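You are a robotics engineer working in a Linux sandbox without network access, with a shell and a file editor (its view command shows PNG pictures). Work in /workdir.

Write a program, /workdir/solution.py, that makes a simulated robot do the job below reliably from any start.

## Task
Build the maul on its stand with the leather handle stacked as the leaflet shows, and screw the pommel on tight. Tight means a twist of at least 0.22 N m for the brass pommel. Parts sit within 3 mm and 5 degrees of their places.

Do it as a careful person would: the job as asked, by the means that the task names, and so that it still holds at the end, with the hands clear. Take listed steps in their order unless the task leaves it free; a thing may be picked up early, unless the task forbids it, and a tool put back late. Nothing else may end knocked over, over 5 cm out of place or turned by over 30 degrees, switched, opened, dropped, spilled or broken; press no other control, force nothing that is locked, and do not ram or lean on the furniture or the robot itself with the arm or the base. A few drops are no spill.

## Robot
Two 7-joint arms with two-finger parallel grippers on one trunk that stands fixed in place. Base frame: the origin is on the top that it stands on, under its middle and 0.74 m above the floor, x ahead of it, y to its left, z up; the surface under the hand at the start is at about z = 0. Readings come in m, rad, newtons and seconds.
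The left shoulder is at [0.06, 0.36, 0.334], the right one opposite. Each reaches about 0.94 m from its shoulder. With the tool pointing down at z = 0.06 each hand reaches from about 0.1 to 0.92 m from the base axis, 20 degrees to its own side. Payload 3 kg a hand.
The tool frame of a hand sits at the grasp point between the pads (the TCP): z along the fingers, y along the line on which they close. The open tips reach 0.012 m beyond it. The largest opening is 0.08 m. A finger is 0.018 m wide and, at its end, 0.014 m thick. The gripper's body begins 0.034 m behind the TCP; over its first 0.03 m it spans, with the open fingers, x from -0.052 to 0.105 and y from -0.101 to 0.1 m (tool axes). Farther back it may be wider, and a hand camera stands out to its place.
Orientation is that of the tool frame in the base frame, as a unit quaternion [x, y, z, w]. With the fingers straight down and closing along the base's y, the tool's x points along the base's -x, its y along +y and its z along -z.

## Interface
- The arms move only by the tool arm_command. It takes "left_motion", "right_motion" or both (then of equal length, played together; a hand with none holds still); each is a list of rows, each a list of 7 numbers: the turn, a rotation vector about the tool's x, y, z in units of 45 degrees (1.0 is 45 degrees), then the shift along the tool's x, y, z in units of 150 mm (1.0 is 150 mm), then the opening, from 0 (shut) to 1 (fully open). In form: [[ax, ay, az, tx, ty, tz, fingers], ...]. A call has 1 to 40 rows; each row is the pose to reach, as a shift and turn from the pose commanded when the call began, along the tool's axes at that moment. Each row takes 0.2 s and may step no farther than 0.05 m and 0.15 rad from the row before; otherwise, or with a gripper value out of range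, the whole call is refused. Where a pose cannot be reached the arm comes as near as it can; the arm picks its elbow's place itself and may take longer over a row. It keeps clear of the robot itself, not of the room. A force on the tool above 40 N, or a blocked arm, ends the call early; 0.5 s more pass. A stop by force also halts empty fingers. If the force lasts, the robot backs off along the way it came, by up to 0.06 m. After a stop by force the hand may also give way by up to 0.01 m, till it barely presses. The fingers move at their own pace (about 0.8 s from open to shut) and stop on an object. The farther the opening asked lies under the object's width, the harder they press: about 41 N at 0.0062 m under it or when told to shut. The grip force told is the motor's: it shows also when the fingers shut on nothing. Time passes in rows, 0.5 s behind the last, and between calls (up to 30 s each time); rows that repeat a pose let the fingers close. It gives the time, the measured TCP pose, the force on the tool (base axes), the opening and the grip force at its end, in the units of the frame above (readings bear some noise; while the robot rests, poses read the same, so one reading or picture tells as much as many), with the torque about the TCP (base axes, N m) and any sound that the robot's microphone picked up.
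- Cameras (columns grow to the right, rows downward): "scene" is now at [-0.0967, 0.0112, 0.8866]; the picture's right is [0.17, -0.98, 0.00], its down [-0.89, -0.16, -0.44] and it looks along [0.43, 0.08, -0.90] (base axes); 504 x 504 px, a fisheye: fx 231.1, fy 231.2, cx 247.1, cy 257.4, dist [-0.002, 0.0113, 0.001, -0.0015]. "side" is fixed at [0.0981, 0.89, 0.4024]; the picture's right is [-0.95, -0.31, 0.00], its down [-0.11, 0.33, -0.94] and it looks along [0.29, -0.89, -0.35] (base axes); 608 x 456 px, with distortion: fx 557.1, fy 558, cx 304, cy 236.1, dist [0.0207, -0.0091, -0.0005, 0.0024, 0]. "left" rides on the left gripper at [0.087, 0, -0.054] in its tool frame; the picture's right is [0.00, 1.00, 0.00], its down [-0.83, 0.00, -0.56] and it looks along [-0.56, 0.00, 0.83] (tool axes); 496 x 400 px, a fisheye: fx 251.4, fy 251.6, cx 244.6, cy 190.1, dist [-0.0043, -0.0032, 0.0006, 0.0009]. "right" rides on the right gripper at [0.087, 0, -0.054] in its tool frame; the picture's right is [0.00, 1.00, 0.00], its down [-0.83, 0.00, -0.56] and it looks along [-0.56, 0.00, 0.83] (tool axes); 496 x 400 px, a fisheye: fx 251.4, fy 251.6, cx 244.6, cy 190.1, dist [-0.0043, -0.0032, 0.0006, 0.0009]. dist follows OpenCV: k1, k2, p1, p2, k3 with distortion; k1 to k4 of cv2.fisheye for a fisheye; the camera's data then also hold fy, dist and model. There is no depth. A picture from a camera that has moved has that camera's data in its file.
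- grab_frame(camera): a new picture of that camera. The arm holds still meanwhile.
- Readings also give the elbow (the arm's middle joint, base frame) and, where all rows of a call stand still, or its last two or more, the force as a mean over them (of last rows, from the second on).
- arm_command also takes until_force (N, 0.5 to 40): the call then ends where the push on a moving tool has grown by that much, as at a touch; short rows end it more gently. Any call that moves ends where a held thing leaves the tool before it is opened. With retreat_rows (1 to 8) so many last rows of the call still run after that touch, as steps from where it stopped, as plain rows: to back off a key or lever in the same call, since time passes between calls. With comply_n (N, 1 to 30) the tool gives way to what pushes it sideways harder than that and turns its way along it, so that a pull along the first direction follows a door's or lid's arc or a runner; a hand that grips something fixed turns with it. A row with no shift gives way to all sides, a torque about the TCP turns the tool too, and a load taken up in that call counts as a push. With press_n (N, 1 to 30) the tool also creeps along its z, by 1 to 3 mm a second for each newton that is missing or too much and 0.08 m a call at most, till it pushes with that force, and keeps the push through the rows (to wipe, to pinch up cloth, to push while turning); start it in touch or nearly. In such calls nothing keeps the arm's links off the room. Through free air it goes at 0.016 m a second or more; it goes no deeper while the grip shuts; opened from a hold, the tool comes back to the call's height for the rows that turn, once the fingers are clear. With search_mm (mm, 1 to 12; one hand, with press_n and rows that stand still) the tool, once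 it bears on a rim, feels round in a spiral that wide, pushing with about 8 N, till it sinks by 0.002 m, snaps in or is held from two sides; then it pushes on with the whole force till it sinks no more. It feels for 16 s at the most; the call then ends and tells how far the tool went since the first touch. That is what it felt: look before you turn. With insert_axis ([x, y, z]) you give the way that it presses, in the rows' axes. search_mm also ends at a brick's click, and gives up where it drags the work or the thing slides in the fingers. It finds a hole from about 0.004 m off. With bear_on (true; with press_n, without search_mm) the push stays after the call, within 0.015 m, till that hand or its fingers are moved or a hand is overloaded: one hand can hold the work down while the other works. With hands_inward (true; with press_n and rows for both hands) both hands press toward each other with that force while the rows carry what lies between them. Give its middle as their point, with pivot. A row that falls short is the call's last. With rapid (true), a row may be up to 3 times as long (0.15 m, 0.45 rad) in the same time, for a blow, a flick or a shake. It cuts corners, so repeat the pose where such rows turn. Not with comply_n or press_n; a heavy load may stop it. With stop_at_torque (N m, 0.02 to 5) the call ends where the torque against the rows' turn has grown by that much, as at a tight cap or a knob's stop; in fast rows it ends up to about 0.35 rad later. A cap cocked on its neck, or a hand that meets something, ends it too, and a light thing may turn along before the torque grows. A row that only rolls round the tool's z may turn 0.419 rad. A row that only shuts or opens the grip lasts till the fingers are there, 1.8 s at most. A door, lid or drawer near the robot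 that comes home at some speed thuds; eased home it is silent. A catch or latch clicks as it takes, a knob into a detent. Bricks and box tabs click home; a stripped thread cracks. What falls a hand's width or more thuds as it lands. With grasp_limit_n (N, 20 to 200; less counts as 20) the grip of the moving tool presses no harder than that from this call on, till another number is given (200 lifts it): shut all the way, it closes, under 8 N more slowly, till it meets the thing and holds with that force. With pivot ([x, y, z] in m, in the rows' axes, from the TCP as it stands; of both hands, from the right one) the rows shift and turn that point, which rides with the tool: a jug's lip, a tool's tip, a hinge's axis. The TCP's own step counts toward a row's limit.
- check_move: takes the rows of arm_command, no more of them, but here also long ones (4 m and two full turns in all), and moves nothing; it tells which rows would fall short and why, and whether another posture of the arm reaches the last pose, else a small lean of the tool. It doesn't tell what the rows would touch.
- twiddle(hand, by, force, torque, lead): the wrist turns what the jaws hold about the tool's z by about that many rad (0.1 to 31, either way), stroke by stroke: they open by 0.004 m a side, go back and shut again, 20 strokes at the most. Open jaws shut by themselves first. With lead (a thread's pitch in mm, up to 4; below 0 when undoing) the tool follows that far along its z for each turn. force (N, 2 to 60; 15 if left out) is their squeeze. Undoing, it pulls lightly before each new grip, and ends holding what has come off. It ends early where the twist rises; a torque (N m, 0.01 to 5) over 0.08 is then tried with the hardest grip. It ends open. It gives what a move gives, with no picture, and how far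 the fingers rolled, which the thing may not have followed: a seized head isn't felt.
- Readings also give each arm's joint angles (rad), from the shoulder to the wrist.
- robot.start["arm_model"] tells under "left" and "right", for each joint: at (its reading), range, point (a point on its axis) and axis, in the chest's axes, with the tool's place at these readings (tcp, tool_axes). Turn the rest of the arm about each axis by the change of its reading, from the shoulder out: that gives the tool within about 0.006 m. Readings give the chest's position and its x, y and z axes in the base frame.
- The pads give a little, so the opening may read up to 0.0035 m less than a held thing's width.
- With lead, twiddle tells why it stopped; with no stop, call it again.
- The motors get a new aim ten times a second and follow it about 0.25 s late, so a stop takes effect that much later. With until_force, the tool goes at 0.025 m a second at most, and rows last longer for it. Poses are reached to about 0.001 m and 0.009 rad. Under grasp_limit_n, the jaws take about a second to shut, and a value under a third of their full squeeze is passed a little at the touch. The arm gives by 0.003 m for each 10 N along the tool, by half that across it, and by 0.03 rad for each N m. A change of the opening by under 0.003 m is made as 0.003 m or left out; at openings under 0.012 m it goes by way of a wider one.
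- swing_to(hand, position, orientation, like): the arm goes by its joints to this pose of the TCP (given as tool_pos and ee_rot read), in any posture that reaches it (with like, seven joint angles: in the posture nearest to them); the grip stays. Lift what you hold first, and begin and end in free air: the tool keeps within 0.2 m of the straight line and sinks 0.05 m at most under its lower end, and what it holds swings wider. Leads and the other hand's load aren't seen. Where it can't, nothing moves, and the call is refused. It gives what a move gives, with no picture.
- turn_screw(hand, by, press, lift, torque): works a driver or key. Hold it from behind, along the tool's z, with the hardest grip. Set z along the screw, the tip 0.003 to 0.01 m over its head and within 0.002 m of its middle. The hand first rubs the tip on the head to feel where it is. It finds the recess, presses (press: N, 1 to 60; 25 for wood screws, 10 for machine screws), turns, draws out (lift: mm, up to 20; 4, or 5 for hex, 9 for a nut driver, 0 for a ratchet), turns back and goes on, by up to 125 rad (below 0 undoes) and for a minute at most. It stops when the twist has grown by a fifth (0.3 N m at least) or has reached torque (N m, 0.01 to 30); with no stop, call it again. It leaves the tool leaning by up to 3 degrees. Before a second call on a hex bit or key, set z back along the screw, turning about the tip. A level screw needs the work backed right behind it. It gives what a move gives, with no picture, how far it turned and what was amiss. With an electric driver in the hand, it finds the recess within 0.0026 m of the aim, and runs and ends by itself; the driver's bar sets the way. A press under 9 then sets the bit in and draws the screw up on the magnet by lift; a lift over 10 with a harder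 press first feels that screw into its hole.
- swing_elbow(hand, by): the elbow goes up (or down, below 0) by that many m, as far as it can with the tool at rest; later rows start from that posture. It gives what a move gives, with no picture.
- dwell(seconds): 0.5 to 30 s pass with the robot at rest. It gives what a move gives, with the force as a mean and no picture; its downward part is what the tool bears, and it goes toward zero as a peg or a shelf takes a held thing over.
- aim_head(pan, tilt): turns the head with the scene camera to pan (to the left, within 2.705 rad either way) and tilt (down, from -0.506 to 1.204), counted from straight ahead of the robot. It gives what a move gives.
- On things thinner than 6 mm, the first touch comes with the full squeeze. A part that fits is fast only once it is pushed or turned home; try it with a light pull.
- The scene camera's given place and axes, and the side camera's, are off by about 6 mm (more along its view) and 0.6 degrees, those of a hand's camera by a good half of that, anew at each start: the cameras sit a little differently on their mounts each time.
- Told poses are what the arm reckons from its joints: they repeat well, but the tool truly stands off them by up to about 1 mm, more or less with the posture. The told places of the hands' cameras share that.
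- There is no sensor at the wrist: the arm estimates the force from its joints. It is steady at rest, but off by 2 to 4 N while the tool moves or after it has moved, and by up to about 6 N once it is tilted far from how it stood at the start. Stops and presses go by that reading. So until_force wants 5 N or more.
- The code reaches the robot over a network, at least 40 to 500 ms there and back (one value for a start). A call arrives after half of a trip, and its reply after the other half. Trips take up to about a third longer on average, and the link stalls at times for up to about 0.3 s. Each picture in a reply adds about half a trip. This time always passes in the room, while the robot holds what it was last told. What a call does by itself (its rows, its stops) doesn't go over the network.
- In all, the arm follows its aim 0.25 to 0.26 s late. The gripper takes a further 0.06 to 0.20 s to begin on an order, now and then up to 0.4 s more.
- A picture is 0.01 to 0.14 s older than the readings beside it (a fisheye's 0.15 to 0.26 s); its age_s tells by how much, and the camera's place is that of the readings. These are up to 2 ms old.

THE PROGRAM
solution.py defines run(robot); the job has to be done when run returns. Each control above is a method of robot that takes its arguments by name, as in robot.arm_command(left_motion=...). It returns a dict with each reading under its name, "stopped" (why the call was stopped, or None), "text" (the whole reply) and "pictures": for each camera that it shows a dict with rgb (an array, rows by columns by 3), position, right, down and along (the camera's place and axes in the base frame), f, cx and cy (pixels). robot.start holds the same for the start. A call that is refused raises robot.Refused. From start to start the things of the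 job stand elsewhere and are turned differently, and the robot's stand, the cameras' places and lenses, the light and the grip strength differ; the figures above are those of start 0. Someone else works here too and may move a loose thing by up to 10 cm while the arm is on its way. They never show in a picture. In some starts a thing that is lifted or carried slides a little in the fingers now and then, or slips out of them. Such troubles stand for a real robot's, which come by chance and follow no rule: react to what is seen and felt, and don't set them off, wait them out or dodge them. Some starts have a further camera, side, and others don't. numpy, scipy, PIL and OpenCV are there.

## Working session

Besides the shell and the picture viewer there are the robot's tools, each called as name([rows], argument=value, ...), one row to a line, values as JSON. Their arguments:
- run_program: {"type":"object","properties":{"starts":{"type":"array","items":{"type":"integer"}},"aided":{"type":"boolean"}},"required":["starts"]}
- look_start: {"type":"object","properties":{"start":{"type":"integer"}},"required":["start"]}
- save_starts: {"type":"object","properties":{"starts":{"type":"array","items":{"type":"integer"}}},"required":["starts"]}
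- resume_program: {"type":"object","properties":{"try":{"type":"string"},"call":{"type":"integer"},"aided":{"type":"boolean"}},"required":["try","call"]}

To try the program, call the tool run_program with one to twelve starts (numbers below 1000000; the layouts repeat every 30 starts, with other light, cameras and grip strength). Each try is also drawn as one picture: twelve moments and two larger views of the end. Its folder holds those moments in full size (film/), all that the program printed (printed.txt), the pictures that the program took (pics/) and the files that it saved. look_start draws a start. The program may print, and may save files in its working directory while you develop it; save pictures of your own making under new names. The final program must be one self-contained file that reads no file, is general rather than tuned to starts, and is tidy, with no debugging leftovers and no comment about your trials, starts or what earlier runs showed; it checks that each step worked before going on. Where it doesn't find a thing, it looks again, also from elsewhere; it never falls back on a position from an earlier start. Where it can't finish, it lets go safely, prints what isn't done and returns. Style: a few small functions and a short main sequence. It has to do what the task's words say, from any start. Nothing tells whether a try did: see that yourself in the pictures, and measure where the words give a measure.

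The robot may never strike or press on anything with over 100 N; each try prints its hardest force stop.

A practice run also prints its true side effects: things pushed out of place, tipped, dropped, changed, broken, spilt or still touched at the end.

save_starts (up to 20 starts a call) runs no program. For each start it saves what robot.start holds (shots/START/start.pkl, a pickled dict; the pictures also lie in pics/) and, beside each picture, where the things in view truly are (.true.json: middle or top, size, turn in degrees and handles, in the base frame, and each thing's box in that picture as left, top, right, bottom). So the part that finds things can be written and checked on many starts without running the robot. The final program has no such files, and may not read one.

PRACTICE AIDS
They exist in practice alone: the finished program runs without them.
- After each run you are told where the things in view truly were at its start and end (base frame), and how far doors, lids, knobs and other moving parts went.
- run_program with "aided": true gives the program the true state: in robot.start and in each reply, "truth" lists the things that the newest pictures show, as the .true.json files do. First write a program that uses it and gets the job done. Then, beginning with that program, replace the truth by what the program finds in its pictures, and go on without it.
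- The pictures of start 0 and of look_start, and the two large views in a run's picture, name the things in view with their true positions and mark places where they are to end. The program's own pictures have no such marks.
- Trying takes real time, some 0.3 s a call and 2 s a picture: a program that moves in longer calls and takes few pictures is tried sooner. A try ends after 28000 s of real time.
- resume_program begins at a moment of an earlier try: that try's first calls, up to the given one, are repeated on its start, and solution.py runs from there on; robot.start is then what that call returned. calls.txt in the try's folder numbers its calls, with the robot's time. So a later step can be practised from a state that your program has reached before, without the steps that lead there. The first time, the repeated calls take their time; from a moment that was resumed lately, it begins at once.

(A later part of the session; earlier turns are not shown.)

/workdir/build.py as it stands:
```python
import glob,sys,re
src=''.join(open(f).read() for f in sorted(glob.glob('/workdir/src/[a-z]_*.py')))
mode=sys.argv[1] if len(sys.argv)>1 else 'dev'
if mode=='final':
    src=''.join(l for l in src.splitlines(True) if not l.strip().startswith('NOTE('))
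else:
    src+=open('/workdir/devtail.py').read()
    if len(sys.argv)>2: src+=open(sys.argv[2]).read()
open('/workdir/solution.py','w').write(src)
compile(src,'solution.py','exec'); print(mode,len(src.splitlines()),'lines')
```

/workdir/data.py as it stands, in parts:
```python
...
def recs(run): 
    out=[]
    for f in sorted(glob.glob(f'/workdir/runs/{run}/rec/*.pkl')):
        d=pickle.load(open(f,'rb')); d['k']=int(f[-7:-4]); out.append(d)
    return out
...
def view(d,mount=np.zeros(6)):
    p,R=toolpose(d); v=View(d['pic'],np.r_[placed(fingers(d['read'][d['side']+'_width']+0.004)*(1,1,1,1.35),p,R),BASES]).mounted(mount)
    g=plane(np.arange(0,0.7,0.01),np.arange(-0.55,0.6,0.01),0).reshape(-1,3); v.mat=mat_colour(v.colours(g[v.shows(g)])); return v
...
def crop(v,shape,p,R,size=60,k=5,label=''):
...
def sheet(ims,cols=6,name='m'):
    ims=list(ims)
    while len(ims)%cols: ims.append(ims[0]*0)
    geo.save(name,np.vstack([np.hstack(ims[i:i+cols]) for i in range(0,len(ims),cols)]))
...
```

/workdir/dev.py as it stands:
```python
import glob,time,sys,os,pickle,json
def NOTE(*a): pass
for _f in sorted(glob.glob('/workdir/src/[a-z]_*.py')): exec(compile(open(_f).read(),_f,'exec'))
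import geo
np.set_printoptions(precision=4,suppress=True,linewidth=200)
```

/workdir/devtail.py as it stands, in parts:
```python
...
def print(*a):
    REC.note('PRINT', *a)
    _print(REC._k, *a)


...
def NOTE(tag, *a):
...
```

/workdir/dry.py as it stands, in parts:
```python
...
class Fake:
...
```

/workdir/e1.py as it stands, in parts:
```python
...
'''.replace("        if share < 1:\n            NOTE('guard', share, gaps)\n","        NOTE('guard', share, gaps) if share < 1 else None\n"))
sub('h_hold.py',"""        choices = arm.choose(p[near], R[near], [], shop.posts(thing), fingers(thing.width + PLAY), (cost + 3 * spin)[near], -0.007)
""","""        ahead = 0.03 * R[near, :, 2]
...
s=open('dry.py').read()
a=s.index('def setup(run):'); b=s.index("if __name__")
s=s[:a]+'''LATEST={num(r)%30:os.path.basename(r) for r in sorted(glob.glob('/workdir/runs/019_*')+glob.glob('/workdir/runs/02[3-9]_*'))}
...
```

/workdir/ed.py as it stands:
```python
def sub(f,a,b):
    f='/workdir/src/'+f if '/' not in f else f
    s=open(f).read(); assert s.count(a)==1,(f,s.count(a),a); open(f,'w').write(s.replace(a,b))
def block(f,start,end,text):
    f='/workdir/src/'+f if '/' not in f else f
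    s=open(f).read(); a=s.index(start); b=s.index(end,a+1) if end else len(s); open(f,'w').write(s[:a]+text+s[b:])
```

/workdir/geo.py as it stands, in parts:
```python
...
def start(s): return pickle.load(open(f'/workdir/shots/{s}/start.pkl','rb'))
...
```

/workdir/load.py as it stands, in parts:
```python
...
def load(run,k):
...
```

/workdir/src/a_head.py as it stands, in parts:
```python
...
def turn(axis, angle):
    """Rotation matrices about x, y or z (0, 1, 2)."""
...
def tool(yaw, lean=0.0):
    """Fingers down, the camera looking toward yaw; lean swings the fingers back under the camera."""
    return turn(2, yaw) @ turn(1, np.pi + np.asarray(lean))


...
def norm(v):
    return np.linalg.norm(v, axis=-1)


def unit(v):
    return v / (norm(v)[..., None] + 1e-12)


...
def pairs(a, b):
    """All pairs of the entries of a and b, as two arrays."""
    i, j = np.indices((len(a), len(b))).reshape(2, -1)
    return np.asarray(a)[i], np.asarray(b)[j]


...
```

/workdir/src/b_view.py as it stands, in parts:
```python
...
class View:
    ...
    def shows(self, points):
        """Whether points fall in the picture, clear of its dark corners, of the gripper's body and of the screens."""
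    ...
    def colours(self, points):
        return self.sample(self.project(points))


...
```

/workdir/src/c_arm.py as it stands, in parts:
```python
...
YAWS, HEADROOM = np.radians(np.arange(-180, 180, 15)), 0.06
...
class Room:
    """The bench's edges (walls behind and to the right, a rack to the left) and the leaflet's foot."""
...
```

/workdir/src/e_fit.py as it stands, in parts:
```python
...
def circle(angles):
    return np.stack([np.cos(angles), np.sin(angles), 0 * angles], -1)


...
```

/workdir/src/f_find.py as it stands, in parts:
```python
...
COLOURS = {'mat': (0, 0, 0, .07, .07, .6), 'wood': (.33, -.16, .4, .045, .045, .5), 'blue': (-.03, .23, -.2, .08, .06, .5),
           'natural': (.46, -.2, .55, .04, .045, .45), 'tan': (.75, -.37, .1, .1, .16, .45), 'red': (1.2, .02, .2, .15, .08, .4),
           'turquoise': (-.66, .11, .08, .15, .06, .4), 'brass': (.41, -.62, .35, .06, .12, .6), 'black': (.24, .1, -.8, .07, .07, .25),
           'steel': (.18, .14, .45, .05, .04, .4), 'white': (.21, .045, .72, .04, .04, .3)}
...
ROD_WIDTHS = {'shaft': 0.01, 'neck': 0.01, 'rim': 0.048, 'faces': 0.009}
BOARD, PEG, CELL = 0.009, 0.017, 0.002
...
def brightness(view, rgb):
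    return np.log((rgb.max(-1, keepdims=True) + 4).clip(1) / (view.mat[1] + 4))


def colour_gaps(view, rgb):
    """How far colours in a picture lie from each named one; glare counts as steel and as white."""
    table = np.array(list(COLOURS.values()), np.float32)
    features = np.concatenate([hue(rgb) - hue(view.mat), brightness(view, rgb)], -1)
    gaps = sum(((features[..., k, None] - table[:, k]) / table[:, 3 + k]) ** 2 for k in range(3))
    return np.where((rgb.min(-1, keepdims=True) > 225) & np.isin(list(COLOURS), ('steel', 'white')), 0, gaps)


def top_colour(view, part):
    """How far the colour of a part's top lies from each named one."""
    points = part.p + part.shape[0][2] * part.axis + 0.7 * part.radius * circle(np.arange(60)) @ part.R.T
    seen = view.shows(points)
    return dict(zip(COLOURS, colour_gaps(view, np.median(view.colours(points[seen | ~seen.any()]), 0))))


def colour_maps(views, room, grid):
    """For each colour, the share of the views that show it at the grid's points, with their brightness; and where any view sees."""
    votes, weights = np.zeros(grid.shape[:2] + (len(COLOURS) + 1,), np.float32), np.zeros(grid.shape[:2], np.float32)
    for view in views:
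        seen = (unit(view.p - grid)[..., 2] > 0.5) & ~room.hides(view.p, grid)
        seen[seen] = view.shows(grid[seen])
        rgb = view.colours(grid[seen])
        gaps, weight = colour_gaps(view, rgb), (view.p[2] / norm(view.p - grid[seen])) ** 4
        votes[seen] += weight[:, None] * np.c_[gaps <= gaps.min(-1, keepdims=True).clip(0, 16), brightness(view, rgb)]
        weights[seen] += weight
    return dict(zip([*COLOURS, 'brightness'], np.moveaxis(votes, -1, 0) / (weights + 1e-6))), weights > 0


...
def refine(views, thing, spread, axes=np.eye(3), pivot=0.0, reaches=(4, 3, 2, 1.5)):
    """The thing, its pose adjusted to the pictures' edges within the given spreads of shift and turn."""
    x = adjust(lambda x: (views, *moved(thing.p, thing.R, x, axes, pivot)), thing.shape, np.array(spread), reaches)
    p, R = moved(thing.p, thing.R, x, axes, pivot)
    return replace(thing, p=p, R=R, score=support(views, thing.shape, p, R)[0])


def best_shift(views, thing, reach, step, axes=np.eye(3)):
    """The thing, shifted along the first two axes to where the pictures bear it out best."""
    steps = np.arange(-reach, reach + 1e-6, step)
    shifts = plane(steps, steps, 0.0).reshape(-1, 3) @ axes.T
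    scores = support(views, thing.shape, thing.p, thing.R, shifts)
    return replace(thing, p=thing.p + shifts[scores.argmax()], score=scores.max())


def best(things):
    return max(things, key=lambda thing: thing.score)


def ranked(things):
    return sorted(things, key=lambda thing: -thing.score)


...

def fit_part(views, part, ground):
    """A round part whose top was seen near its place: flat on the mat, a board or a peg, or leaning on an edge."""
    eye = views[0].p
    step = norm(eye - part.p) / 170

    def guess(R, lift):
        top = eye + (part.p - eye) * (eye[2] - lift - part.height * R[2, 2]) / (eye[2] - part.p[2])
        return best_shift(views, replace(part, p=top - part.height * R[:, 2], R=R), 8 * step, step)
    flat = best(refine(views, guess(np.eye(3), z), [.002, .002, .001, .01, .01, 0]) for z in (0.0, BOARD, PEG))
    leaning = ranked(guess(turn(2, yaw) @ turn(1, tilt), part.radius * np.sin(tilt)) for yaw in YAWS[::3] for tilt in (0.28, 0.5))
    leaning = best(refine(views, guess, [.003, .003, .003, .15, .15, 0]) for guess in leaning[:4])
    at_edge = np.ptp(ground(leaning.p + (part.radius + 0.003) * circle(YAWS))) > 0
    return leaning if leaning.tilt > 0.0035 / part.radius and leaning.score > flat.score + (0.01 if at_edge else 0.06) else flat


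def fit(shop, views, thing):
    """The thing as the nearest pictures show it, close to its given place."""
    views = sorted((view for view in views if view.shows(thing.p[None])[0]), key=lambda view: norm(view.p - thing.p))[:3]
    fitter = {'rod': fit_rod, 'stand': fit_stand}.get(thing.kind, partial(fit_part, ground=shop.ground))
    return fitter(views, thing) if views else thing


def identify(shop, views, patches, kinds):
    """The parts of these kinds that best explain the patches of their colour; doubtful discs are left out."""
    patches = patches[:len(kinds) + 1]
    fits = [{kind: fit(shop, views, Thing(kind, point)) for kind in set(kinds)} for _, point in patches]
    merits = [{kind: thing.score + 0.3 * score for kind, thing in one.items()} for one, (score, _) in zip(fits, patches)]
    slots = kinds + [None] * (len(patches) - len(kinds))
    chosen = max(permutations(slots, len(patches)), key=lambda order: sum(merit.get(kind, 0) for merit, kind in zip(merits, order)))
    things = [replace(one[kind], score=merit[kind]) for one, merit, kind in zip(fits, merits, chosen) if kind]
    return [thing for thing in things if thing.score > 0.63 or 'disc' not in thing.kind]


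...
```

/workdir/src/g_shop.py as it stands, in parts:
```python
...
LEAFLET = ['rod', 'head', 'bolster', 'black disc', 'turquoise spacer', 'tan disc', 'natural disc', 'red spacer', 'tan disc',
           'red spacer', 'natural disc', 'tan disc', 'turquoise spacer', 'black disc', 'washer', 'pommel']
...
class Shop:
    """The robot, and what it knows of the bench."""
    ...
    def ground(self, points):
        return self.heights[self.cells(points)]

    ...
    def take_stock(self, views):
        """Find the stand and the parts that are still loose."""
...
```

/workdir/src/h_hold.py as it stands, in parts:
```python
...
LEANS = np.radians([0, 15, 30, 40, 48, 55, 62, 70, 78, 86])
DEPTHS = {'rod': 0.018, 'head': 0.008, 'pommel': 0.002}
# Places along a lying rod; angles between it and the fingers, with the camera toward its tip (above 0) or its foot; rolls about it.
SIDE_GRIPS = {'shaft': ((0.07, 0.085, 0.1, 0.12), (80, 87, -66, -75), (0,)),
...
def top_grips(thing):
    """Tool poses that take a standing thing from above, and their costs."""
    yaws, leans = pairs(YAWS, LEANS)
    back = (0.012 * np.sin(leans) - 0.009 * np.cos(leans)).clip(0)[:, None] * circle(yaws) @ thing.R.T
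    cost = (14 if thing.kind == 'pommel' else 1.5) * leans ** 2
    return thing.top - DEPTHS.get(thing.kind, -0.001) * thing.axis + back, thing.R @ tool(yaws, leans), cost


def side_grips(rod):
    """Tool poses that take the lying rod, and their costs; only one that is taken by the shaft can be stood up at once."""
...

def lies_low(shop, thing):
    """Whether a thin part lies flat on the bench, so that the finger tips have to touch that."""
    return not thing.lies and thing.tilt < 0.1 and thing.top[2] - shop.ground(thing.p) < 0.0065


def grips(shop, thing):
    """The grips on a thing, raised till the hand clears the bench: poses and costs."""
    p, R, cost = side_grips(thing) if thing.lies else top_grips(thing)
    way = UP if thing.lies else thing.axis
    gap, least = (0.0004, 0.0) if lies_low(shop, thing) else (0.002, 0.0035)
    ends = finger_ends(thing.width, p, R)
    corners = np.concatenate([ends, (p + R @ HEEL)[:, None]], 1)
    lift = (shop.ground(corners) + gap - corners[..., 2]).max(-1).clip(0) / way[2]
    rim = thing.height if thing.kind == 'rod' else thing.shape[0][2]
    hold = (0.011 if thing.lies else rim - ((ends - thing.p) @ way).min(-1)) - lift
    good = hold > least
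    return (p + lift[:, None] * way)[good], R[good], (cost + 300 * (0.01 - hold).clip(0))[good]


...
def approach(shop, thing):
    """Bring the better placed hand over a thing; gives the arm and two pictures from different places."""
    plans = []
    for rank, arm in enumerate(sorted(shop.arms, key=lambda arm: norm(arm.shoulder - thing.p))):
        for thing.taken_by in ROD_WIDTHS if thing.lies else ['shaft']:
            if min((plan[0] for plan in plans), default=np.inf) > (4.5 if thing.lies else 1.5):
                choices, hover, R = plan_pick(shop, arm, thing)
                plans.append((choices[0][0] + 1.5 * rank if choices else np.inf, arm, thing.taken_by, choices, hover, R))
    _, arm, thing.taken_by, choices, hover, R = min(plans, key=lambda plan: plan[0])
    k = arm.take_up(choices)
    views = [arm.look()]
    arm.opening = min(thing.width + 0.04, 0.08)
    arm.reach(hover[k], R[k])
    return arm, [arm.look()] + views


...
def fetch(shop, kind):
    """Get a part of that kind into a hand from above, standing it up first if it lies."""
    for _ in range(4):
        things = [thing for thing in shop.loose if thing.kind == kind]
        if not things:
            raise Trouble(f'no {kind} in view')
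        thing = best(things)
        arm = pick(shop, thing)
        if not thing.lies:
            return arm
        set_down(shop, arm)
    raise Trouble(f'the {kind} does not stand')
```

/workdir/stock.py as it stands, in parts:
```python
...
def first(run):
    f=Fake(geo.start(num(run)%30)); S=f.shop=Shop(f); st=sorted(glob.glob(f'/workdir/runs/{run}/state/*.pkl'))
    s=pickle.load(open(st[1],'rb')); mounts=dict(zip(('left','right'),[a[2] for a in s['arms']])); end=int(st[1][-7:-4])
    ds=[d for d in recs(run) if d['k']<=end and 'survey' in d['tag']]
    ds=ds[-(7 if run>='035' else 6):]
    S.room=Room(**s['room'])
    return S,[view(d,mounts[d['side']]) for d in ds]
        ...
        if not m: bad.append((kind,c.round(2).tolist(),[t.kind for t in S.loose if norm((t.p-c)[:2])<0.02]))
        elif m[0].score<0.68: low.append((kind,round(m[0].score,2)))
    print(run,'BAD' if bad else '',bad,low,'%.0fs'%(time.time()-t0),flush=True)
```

run_program(starts=[198,194,200,183], aided=true)

```text
start 198: the program ran to its end; ended at 225 s after 130 calls; force stops 0; side effects: none; picture: runs/037_start198/film.png
truly, at the start (base frame, m): maul stand middle [0.311, 0.072, 0.013], turned -95.0 degrees; maul rod middle [0.365, 0.435, 0.113], turned -90.0 degrees; maul head middle [0.455, 0.416, 0.041], turned 23.0 degrees; brass bolster middle [0.365, 0.27, 0.015], turned -90.0 degrees; black leather disc middle [0.281, -0.28, 0.015], turned 171.0 degrees; turquoise leather spacer middle [0.26, 0.41, 0.02], turned -90.0 degrees; tan leather disc middle [0.376, -0.201, 0.015], turned -70.0 degrees; natural leather disc middle [0.26, 0.27, 0.015], turned -90.0 degrees; red leather spacer middle [0.26, -0.13, 0.02], turned -90.0 degrees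; tan leather disc middle [0.215, 0.518, 0.013], turned -72.0 degrees; red leather spacer middle [0.33, -0.34, 0.02], turned -90.0 degrees; natural leather disc middle [0.411, -0.347, 0.015], turned -74.0 degrees; tan leather disc middle [0.214, -0.325, 0.013], turned 84.0 degrees; turquoise leather spacer middle [0.33, -0.27, 0.02], turned -90.0 degrees; black leather disc middle [0.329, 0.512, 0.015], turned 47.0 degrees; steel washer middle [0.26, -0.2, 0.019], turned -90.0 degrees
truly, at the end (base frame, m): maul stand middle [0.311, 0.072, 0.013], turned -95.0 degrees; maul rod middle [0.365, 0.435, 0.113], turned -90.0 degrees; maul head middle [0.455, 0.416, 0.041], turned 23.0 degrees; brass bolster middle [0.365, 0.27, 0.015], turned -90.0 degrees; black leather disc middle [0.281, -0.28, 0.015], turned 171.0 degrees; turquoise leather spacer middle [0.26, 0.41, 0.02], turned -90.0 degrees; tan leather disc middle [0.457, -0.417, 0.017], turned 120.0 degrees; natural leather disc middle [0.26, 0.27, 0.015], turned -90.0 degrees; red leather spacer middle [0.26, -0.13, 0.02], turned -90.0 degrees; tan leather disc middle [0.215, 0.518, 0.013], turned -72.0 degrees; red leather spacer middle [0.33, -0.34, 0.02], turned -90.0 degrees; natural leather disc middle [0.139, -0.189, 0.017], turned 165.0 degrees; tan leather disc middle [0.214, -0.325, 0.013], turned 84.0 degrees; turquoise leather spacer middle [0.33, -0.27, 0.02], turned -90.0 degrees; black leather disc middle [0.132, 0.129, 0.017], turned 45.0 degrees; steel washer middle [0.26, -0.2, 0.019], turned -90.0 degrees
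50 probe head list index out of range
68 laid tan disc [ 0.4702 -0.4186  0.0353]
87 laid black disc [0.1399 0.1219 0.0356]
105 laid natural disc [ 0.1395 -0.1774  0.0346]
106 probe pommel list index out of range

start 194: the program ran to its end; ended at 264 s after 130 calls; force stops 0; side effects: none; picture: runs/037_start194/film.png
truly, at the start (base frame, m): maul stand middle [0.312, 0.022, 0.013], turned 177.0 degrees; maul rod middle [0.363, 0.456, 0.113], turned -92.0 degrees; maul head middle [0.451, 0.416, 0.041], turned 139.0 degrees; brass bolster middle [0.373, 0.279, 0.015], turned 156.0 degrees; black leather disc middle [0.222, -0.276, 0.015], turned 19.0 degrees; turquoise leather spacer middle [0.257, 0.434, 0.02], turned -92.0 degrees; tan leather disc middle [0.422, -0.291, 0.015], turned -38.0 degrees; natural leather disc middle [0.365, 0.346, 0.015], turned 8.0 degrees; red leather spacer middle [0.26, -0.13, 0.02], turned -90.0 degrees; tan leather disc middle [0.284, 0.532, 0.015], turned 39.0 degrees; red leather spacer middle [0.33, -0.34, 0.02], turned -90.0 degrees; natural leather disc middle [0.362, -0.169, 0.015], turned -71.0 degrees; tan leather disc middle [0.119, -0.244, 0.006], turned -178.0 degrees; turquoise leather spacer middle [0.33, -0.27, 0.02], turned -90.0 degrees; black leather disc middle [0.397, 0.531, 0.015], turned -148.0 degrees; steel washer middle [0.26, -0.2, 0.019], turned -90.0 degrees
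truly, at the end (base frame, m): maul stand middle [0.312, 0.022, 0.013], turned 177.0 degrees; maul rod middle [0.363, 0.456, 0.113], turned -92.0 degrees; maul head middle [0.451, 0.416, 0.041], turned 139.0 degrees; brass bolster middle [0.373, 0.279, 0.015], turned 156.0 degrees; black leather disc middle [0.222, -0.276, 0.015], turned 19.0 degrees; turquoise leather spacer middle [0.257, 0.434, 0.02], turned -92.0 degrees; tan leather disc middle [0.098, -0.172, 0.006], turned -155.0 degrees; natural leather disc middle [0.365, 0.346, 0.015], turned 8.0 degrees; red leather spacer middle [0.26, -0.13, 0.02], turned -90.0 degrees; tan leather disc middle [0.284, 0.532, 0.015], turned 39.0 degrees; red leather spacer middle [0.33, -0.34, 0.02], turned -90.0 degrees; natural leather disc middle [0.252, 0.145, 0.017], turned 120.0 degrees; tan leather disc middle [0.119, -0.244, 0.006], turned -178.0 degrees; turquoise leather spacer middle [0.33, -0.27, 0.02], turned -90.0 degrees; black leather disc middle [0.197, 0.223, 0.017], turned -165.0 degrees; steel washer middle [0.26, -0.2, 0.019], turned -90.0 degrees
49 probe head list index out of range
67 laid tan disc [ 0.1399 -0.148   0.0346]
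86 laid black disc [0.2001 0.2119 0.0356]
104 laid natural disc [0.2604 0.1519 0.0346]
105 probe pommel list index out of range

start 200: the program ran to its end; ended at 269 s after 145 calls; force stops 0; side effects: none; picture: runs/037_start200/film.png
truly, at the start (base frame, m): maul stand middle [0.306, 0.077, 0.013], turned -79.0 degrees; maul rod middle [0.356, 0.382, 0.113], turned 166.0 degrees; maul head middle [0.377, 0.527, 0.044], turned 1.0 degrees; brass bolster middle [0.442, 0.389, 0.012], turned -128.0 degrees; black leather disc middle [0.167, -0.152, 0.006], turned 84.0 degrees; turquoise leather spacer middle [0.256, 0.446, 0.02], turned -93.0 degrees; tan leather disc middle [0.274, -0.37, 0.015], turned -120.0 degrees; natural leather disc middle [0.443, 0.48, 0.013], turned -179.0 degrees; red leather spacer middle [0.26, -0.13, 0.02], turned -90.0 degrees; tan leather disc middle [0.409, 0.289, 0.015], turned 159.0 degrees; red leather spacer middle [0.33, -0.34, 0.02], turned -90.0 degrees; natural leather disc middle [0.382, -0.308, 0.015], turned -78.0 degrees; tan leather disc middle [0.113, -0.234, 0.006], turned 65.0 degrees; turquoise leather spacer middle [0.33, -0.27, 0.02], turned -90.0 degrees; black leather disc middle [0.265, 0.504, 0.015], turned 141.0 degrees; steel washer middle [0.26, -0.2, 0.019], turned -90.0 degrees
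truly, at the end (base frame, m): maul stand middle [0.306, 0.077, 0.013], turned -79.0 degrees; maul rod middle [0.356, 0.382, 0.113], turned 166.0 degrees; maul head middle [0.143, 0.076, 0.028], turned 60.0 degrees; brass bolster middle [0.442, 0.389, 0.012], turned -128.0 degrees; black leather disc middle [0.167, -0.152, 0.006], turned 84.0 degrees; turquoise leather spacer middle [0.256, 0.446, 0.02], turned -93.0 degrees; tan leather disc middle [0.274, -0.37, 0.015], turned -120.0 degrees; natural leather disc middle [0.443, 0.48, 0.013], turned -179.0 degrees; red leather spacer middle [0.26, -0.13, 0.02], turned -90.0 degrees; tan leather disc middle [0.22, 0.195, 0.017], turned 90.0 degrees; red leather spacer middle [0.33, -0.34, 0.02], turned -90.0 degrees; natural leather disc middle [0.31, -0.431, 0.006], turned 139.0 degrees; tan leather disc middle [0.113, -0.234, 0.006], turned 65.0 degrees; turquoise leather spacer middle [0.33, -0.27, 0.02], turned -90.0 degrees; black leather disc middle [0.265, 0.504, 0.015], turned 141.0 degrees; steel washer middle [0.26, -0.2, 0.019], turned -90.0 degrees
65 laid head [0.1697 0.0621 0.0359]
83 laid tan disc [0.23   0.2121 0.035 ]
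84 probe black disc list index out of range
102 laid natural disc [ 0.2908 -0.4482  0.0348]
120 laid pommel [ 0.4404 -0.4477  0.0344]

start 183: the program ran to its end; ended at 278 s after 144 calls; force stops 0; side effects: none; picture: runs/037_start183/film.png
truly, at the start (base frame, m): maul stand middle [0.297, -0.068, 0.013], turned 85.0 degrees; maul rod middle [0.581, 0.258, 0.014], turned 177.0 degrees; maul head middle [0.373, 0.165, 0.044], turned -2.0 degrees; brass bolster middle [0.353, 0.414, 0.015], turned 64.0 degrees; black leather disc middle [0.149, -0.199, 0.006], turned -14.0 degrees; turquoise leather spacer middle [0.26, 0.31, 0.02], turned -90.0 degrees; tan leather disc middle [0.439, -0.328, 0.015], turned -175.0 degrees; natural leather disc middle [0.254, 0.414, 0.015], turned -7.0 degrees; red leather spacer middle [0.26, -0.23, 0.02], turned -90.0 degrees; tan leather disc middle [0.439, 0.327, 0.015], turned -69.0 degrees; red leather spacer middle [0.33, -0.44, 0.02], turned -90.0 degrees; natural leather disc middle [0.412, -0.251, 0.015], turned -141.0 degrees; tan leather disc middle [0.235, -0.37, 0.015], turned -61.0 degrees; turquoise leather spacer middle [0.33, -0.37, 0.02], turned -90.0 degrees; black leather disc middle [0.279, 0.359, 0.015], turned 3.0 degrees; steel washer middle [0.26, -0.3, 0.019], turned -90.0 degrees
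truly, at the end (base frame, m): maul stand middle [0.297, -0.068, 0.013], turned 85.0 degrees; maul rod middle [0.581, 0.258, 0.014], turned 177.0 degrees; maul head middle [0.132, 0.171, 0.028], turned 15.0 degrees; brass bolster middle [0.353, 0.414, 0.015], turned 64.0 degrees; black leather disc middle [0.149, -0.199, 0.006], turned -14.0 degrees; turquoise leather spacer middle [0.26, 0.31, 0.02], turned -90.0 degrees; tan leather disc middle [0.174, -0.044, 0.006], turned -156.0 degrees; natural leather disc middle [0.254, 0.414, 0.015], turned -7.0 degrees; red leather spacer middle [0.26, -0.23, 0.02], turned -90.0 degrees; tan leather disc middle [0.439, 0.327, 0.015], turned -69.0 degrees; red leather spacer middle [0.33, -0.44, 0.02], turned -90.0 degrees; natural leather disc middle [0.24, -0.542, 0.016], turned 135.0 degrees; tan leather disc middle [0.235, -0.37, 0.015], turned -61.0 degrees; turquoise leather spacer middle [0.33, -0.37, 0.02], turned -90.0 degrees; black leather disc middle [0.279, 0.359, 0.015], turned 3.0 degrees; steel washer middle [0.26, -0.3, 0.019], turned -90.0 degrees
64 laid head [0.1399 0.1423 0.0353]
82 laid tan disc [ 0.1698 -0.0686  0.0366]
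83 probe black disc list index out of range
101 laid natural disc [ 0.2604 -0.5477  0.0351]
119 laid pommel [0.3197 0.0523 0.0355]
```

```bash
cd /workdir && cat > e_tmp.py <<'E'
from ed import *
block('f_find.py','def fit_part(','def fit(shop','''def fit_part(views, part, ground):
    """A round part that was seen near its place: flat on the mat, a board or a peg, leaning on a board's edge, or rolled on its rim."""
    eye = views[0].p
    step = norm(eye - part.p) / 170

    def guess(R, lift, rise=part.height):
        seen = eye + (part.p - eye) * (eye[2] - lift - rise * R[2, 2]) / (eye[2] - part.p[2])
        return best_shift(views, replace(part, p=seen - rise * R[:, 2], R=R), 8 * step, step)
    flat = best(refine(views, guess(np.eye(3), z), [.002, .002, .001, .01, .01, 0]) for z in (0.0, BOARD, PEG))
    leaning = ranked(guess(turn(2, yaw) @ turn(1, tilt), part.radius * np.sin(tilt)) for yaw in YAWS[::3] for tilt in (0.28, 0.5))
    leaning = best(refine(views, guess, [.003, .003, .003, .15, .15, 0]) for guess in leaning[:4])
    at_edge = np.ptp(ground(leaning.p + (part.radius + 0.003) * circle(YAWS))) > 0
    flat = leaning if leaning.tilt > 0.0035 / part.radius and leaning.score > flat.score + (0.01 if at_edge else 0.06) else flat
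    rolled = ranked(guess(turn(2, yaw) @ turn(1, np.pi / 2), ground(part.p) + part.radius, part.height / 2) for yaw in YAWS[:12])
    rolled = best(refine(views, guess, [.003, .003, .001, .02, .02, .15]) for guess in rolled[:2])
    NOTE('rolled', flat.score, rolled.score)
    return replace(rolled, taken_by='edge') if part.shape[0][2] > 0.01 and rolled.score > flat.score + 0.04 else flat


''')
E
python e_tmp.py; cat > edg.py <<'E'
from stock import *
ims=[]
for run in sorted(r.split('/')[-2] for r in glob.glob('/workdir/runs/037*/state')):
    f=Fake(geo.start(num(run)%30)); S=f.shop=Shop(f); s=pickle.load(open(sorted(glob.glob(f'/workdir/runs/{run}/state/*.pkl'))[1],'rb'))
    mounts=dict(zip(('left','right'),[a[2] for a in s['arms']])); S.room=Room(**s['room'])
    V=[view(d,mounts[d['side']]) for d in recs(run)[-7:]]; t0=time.time(); S.take_stock(V)
    print(run,'%.0fs'%(time.time()-t0),len(S.loose),'missing',[k for k in set(LEAFLET) if sum(t.kind==k for t in S.loose)<LEAFLET.count(k)])
    for t in S.loose:
        if t.kind in('head','pommel') or t.lies and t.kind!='rod' or t.score<0.7:
            print('  ',t.kind,(t.p+t.axis*t.height/2).round(3),'tilt %.0f head %.0f sc %.2f'%(np.degrees(t.tilt),np.degrees(np.arctan2(t.axis[1],t.axis[0])),t.score))
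            if t.kind=='pommel' and run[-3:] in('200','183'): ims+=[crop(v,t.shape,t.p,t.R) for v in sorted(V,key=lambda v:norm(v.p-t.p))[:3]]
sheet(ims,6)
E
python edg.py
```

```text
037_start183 36s 16 missing []
   head [0.132 0.17  0.027] tilt 91 head -75 sc 0.80
   pommel [0.314 0.047 0.016] tilt 91 head -135 sc 0.77
   natural disc [ 0.239 -0.543  0.017] tilt 90 head -135 sc 0.67
037_start194 22s 16 missing []
   black disc [0.197 0.223 0.018] tilt 90 head -74 sc 0.82
   head [0.45  0.416 0.044] tilt 17 head -1 sc 0.96
   pommel [ 0.22  -0.392  0.013] tilt 18 head -84 sc 0.80
   natural disc [0.252 0.146 0.017] tilt 90 head -151 sc 0.65
037_start198 23s 16 missing []
   black disc [0.133 0.129 0.017] tilt 91 head -46 sc 0.77
   head [0.455 0.416 0.042] tilt 16 head -0 sc 0.94
   tan disc [ 0.457 -0.416  0.016] tilt 90 head -150 sc 0.66
   pommel [ 0.447 -0.203  0.014] tilt 26 head -1 sc 0.81
   natural disc [ 0.14  -0.188  0.016] tilt 90 head -108 sc 0.68
037_start200 23s 16 missing []
   head [0.143 0.076 0.026] tilt 91 head -30 sc 0.80
   tan disc [0.22  0.196 0.016] tilt 89 head -180 sc 0.77
   pommel [ 0.445 -0.462  0.018] tilt 90 head -119 sc 0.72
```

View /workdir/v/m.png

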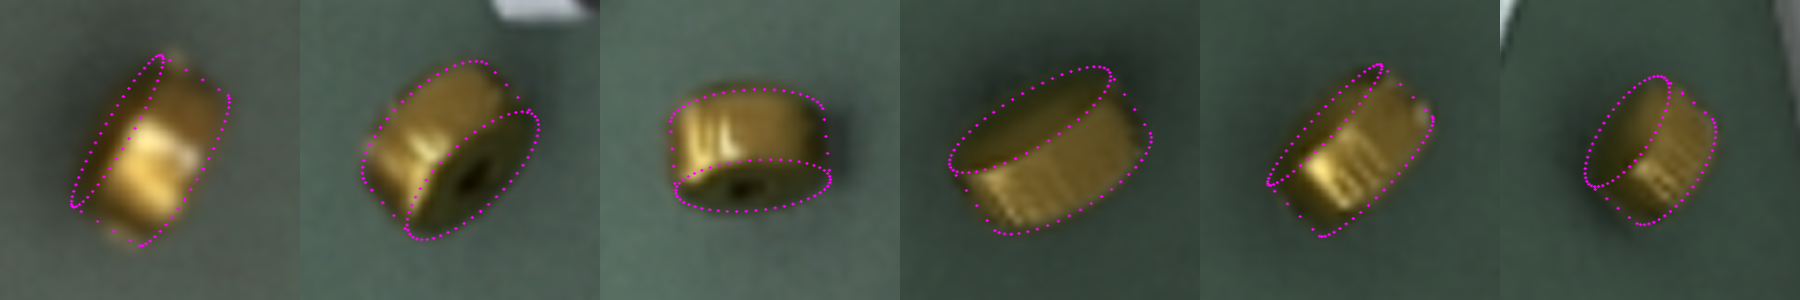

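```bash
cd /workdir && cat > e_tmp.py <<'E'
from ed import *
block('f_find.py','def fit_part(','def identify(','''def hollow_on_top(views, part):
    """Whether a part with a blind hole has that hole in the face that its axis points to."""
    view = max(views, key=lambda view: abs(unit(view.p - part.p) @ part.axis))
    sees_top = (view.p - part.p) @ part.axis > 0
    face = part.top if sees_top else part.p
    rim = brightness(view, view.colours(face + 0.01 * circle(YAWS) @ part.R.T))
    NOTE('hollow', sees_top, np.percentile(rim, 25) - brightness(view, view.colours(face))[0])
    return (np.percentile(rim, 25) - brightness(view, view.colours(face))[0] > 0.12) == sees_top


def fit_part(shop, views, part):
    """A round part seen near its place: flat on the mat, a board or a peg, leaning on a board's edge, or standing on its rim."""
    eye = views[0].p
    step = norm(eye - part.p) / 170

    def guess(R, lift, rise=part.height):
        seen = eye + (part.p - eye) * (eye[2] - lift - rise * R[2, 2]) / (eye[2] - part.p[2])
        return best_shift(views, replace(part, p=seen - rise * R[:, 2], R=R), 8 * step, step)
    flat = best(refine(views, guess(np.eye(3), z), [.002, .002, .001, .01, .01, 0]) for z in (0.0, BOARD, PEG))
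    leaning = ranked(guess(turn(2, yaw) @ turn(1, tilt), part.radius * np.sin(tilt)) for yaw in YAWS[::3] for tilt in (0.28, 0.5))
    leaning = best(refine(views, guess, [.003, .003, .003, .15, .15, 0]) for guess in leaning[:4])
    at_edge = np.ptp(shop.ground(leaning.p + (part.radius + 0.003) * circle(YAWS))) > 0
    flat = leaning if leaning.tilt > 0.0035 / part.radius and leaning.score > flat.score + (0.01 if at_edge else 0.06) else flat
    if part.shape[0][2] < 0.01 or flat.score > 0.55:
        return flat
    rolled = ranked(guess(turn(2, yaw) @ turn(1, np.pi / 2), shop.ground(part.p) + part.radius, part.height / 2) for yaw in YAWS[:12])
    rolled = best(refine(views, guess, [.003, .003, .001, .02, .02, .15]) for guess in rolled[:2])
    if hollow_on_top(views, rolled) if part.kind == 'pommel' else rolled.axis @ (shop.maul.p - rolled.p) < 0:
        rolled = replace(rolled, p=rolled.top, R=rolled.R @ turn(0, np.pi))
    NOTE('rolled', part.kind, flat.score, rolled.score, rolled.p)
    return rolled if rolled.score > max(flat.score + 0.04, 0.45) else flat


def fit(shop, views, thing):
    """The thing as the nearest pictures show it, close to its given place."""
    views = sorted((view for view in views if view.shows(thing.p[None])[0]), key=lambda view: norm(view.p - thing.p))[:3]
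    fitter = {'rod': fit_rod, 'stand': fit_stand}.get(thing.kind, partial(fit_part, shop))
    return fitter(views, thing) if views else thing


''')
block('f_find.py','''    seen = view.shows(points)
    return dict(zip(COLOURS, colour_gaps(view, np.median(view.colours(points[seen | ~''','def colour_maps(','''    rgb = view.colours(points[view.shows(points)])
    return dict(zip(COLOURS, colour_gaps(view, np.median(rgb, 0)))) if len(rgb) else dict.fromkeys(COLOURS, np.inf)


''')
sub('h_hold.py','''# Places along a lying rod; angles between it and the fingers, with the camera toward its tip (above 0) or its foot; rolls about it.''',
'''# Places along a lying rod; angles between it and the fingers, with the camera toward its tip (above 0) or its foot; rolls about it.''')
sub('h_hold.py','''def lies_low(''','''def rim_grips(part):
    """Tool poses that take a part which stands on its rim, the camera toward its top, and their costs."""
    leans, rolls = pairs(LEANS[-3:], np.radians([0, 15, -15]))
    R = turn(2, np.arctan2(part.axis[1], part.axis[0])) @ turn(1, part.tilt) @ turn(2, rolls) @ tool(np.pi, leans)
    return np.tile(part.p + (part.height / 2 + 0.002) * part.axis, (len(R), 1)), R, leans + 2 * abs(rolls)


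def lies_low(''')
sub('h_hold.py','''    p, R, cost = side_grips(thing) if thing.lies else top_grips(thing)''','''    p, R, cost = (top_grips if not thing.lies else side_grips if thing.kind == 'rod' else rim_grips)(thing)''')
sub('h_hold.py','''in ROD_WIDTHS if thing.lies else ['shaft']:''','''in ROD_WIDTHS if thing.lies and thing.kind == 'rod' else ['shaft']:''')
sub('h_hold.py','''    """Get a part of that kind into a hand from above, standing it up first if it lies."""''','''    """Get a part of that kind into a hand; a rod that lies is stood up first."""''')
sub('h_hold.py','''        if not thing.lies:
            return arm''','''        if kind != 'rod' or not thing.lies:
            return arm''')
sub('f_find.py','''if thing.score > 0.63 or 'disc' not in thing.kind]''','''if thing.score > 0.63 or thing.lies or 'disc' not in thing.kind]''')
E
python e_tmp.py; sed -i 's/^ims=\[\]/ims=[]; dev.NOTE=lambda t,*a:t in("hollow","rolled") and print("      ",t,*[np.round(x,2) if not isinstance(x,str) else x for x in a])/' edg.py; python edg.py | cut -c1-120; sed -i "s/^ALL=.*/ALL=[r.split('\/')[-2] for r in sorted(glob.glob('\/workdir\/runs\/*\/state')) if len(os.listdir(r))>1 and '037' not in r]/" stock.py; sed -i "s/        elif m\[0\].score<0.68/        elif m[0].lies and kind!='rod': bad.append((kind,'ROLLED'))\n        elif m[0].score<0.68/; s/    print(run,'BAD'/    bad+=[('pommel ROLLED') for t in S.loose if t.kind=='pommel' and t.lies]\n    print(run,'BAD'/" stock.py
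```

```text
       rolled head 0.33 0.63 [0.12 0.2  0.03]
       rolled head 0.36 0.32 [0.64 0.15 0.03]
       rolled natural disc 0.4 0.51 [ 0.24 -0.55  0.02]Traceback (most recent call last):
    return bound(*args, **kwds)
numpy._core._exceptions._UFuncOutputCastingError: Cannot cast ufunc 'multiply' output from dtype('float64') to dtype('bool') with casting rule 'same_kind'

During handling of the above exception, another exception occurred:

Traceback (most recent call last):
  File "/workdir/edg.py", line 6, in <module>
    V=[view(d,mounts[d['side']]) for d in recs(run)[-7:]]; t0=time.time(); S.take_stock(V)
                                                                           ~~~~~~~~~~~~^^^
  File "/workdir/src/g_shop.py", line 85, in take_stock
    self.loose += identify(self, views, found, [kind for kind in wanted if KINDS[kind][0] == colour])
                  ~~~~~~~~^^^^^^^^^^^^^^^^^^^^^^^^^^^^^^^^^^^^^^^^^^^^^^^^^^^^^^^^^^^^^^^^^^^^^^^^^^^
  File "/workdir/src/f_find.py", line 209, in identify
    fits = [{kind: fit(shop, views, Thing(kind, point)) for kind in set(kinds)} for _, point in patches]
                   ~~~^^^^^^^^^^^^^^^^^^^^^^^^^^^^^^^^^
  File "/workdir/src/f_find.py", line 203, in fit
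    return fitter(views, thing) if views else thing
           ~~~~~~^^^^^^^^^^^^^^
  File "/workdir/src/f_find.py", line 193, in fit_part
    if hollow_on_top(views, rolled) if part.kind == 'pommel' else rolled.axis @ (shop.maul.p - rolled.p) < 0:
       ~~~~~~~~~~~~~^^^^^^^^^^^^^^^
  File "/workdir/src/f_find.py", line 172, in hollow_on_top
    NOTE('hollow', sees_top, np.percentile(rim, 25) - brightness(view, view.colours(face))[0])
    ~~~~^^^^^^^^^^^^^^^^^^^^^^^^^^^^^^^^^^^^^^^^^^^^^^^^^^^^^^^^^^^^^^^^^^^^^^^^^^^^^^^^^^^^^^
  File "/workdir/edg.py", line 2, in <lambda>
    ims=[]; dev.NOTE=lambda t,*a:t in("hollow","rolled") and print("      ",t,*[np.round(x,2) if not isinstance(x,str) else x for x in a])
                                                                                ~~~~~~~~^^^^^
numpy._core._exceptions._UFuncOutputCastingError: Cannot cast ufunc 'multiply' output from dtype('float64') to dtype('bool') with casting rule 'same_kind'
```

```bash
cd /workdir && sed -i 's/np.round(x,2) if/np.round(1.0*x,2) if/' edg.py; python edg.py 2>&1 | grep -v "rolled [a-z ]* 0\.[0-9]* 0\.[0-3]" | cut -c1-120; (timeout 500 python stock.py 0 2 > /tmp/s0.txt & timeout 500 python stock.py 1 2 > /tmp/s1.txt; wait) 
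```

```text
       hollow 1.0 0.09
       rolled pommel 0.54 0.47 [0.36 0.41 0.03]
       hollow 1.0 0.61
       rolled pommel 0.49 0.56 [0.31 0.04 0.02]
       hollow 1.0 -0.07
       rolled pommel 0.36 0.41 [0.49 0.26 0.02]
       rolled natural disc 0.4 0.51 [ 0.24 -0.55  0.02]
       rolled head 0.33 0.63 [0.12 0.2  0.03]
037_start183 19s 16 missing []
   pommel [0.314 0.047 0.016] tilt 89 head 45 sc 0.77
   natural disc [ 0.239 -0.543  0.017] tilt 90 head 45 sc 0.67
   head [0.132 0.17  0.027] tilt 91 head -75 sc 0.80
       rolled black disc 0.49 0.71 [0.2  0.23 0.02]
       hollow 0.0 -0.29
       rolled pommel 0.52 0.44 [ 0.22 -0.4   0.02]
       hollow 0.0 -0.16
       rolled pommel 0.51 0.47 [0.37 0.28 0.03]
       hollow 1.0 -0.11
       rolled pommel 0.39 0.41 [0.36 0.45 0.03]
       rolled natural disc 0.34 0.52 [0.26 0.15 0.02]
037_start194 17s 16 missing []
   black disc [0.197 0.223 0.018] tilt 90 head -74 sc 0.82
   pommel [ 0.22  -0.392  0.013] tilt 18 head -84 sc 0.80
   natural disc [0.252 0.146 0.017] tilt 90 head -151 sc 0.65
   head [0.45  0.416 0.044] tilt 17 head -1 sc 0.96
       rolled tan disc 0.32 0.53 [ 0.45 -0.42  0.02]
       rolled black disc 0.48 0.66 [0.13 0.13 0.02]
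       hollow 1.0 -0.6
       rolled pommel 0.54 0.41 [ 0.45 -0.2   0.02]
       hollow 0.0 -0.37
       rolled pommel 0.53 0.46 [0.37 0.27 0.03]
       hollow 1.0 -0.07
       rolled natural disc 0.38 0.56 [ 0.14 -0.19  0.02]
037_start198 18s 16 missing []
   tan disc [ 0.457 -0.416  0.016] tilt 90 head 30 sc 0.66
   black disc [0.133 0.129 0.017] tilt 91 head -46 sc 0.77
   pommel [ 0.447 -0.203  0.014] tilt 26 head -1 sc 0.81
   natural disc [ 0.14  -0.188  0.016] tilt 90 head 72 sc 0.68
   head [0.455 0.416 0.042] tilt 16 head -0 sc 0.94
       rolled tan disc 0.4 0.64 [0.21 0.2  0.02]
       hollow 0.0 0.04
       rolled pommel 0.52 0.43 [0.44 0.4  0.02]
       hollow 1.0 -0.14
       hollow 0.0 -0.27
       rolled pommel 0.38 0.5 [ 0.44 -0.47  0.02]
       rolled head 0.31 0.67 [0.11 0.09 0.03]
037_start200 17s 16 missing []
   tan disc [0.22  0.196 0.016] tilt 91 head 0 sc 0.77
   pommel [ 0.445 -0.462  0.018] tilt 90 head 61 sc 0.72
   head [0.143 0.076 0.026] tilt 91 head -30 sc 0.80
```

```bash
cd /workdir && sort /tmp/s0.txt /tmp/s1.txt | grep -v '\[\] \[\]' | grep -v "\[\] \[('rod'"; cat /tmp/s0.txt /tmp/s1.txt | wc -l; tail -2 /tmp/s0.txt; sed -i 's/^EDGE, STOP = .*/EDGE, STOP = ("head", "tan disc", "black disc", "natural disc", "pommel"), False/' probe3.py; python build.py dev probe3.py
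```

```text
49
029_start76  [] [] 18s
029_start78  [] [] 19s
dev 1490 lines
```

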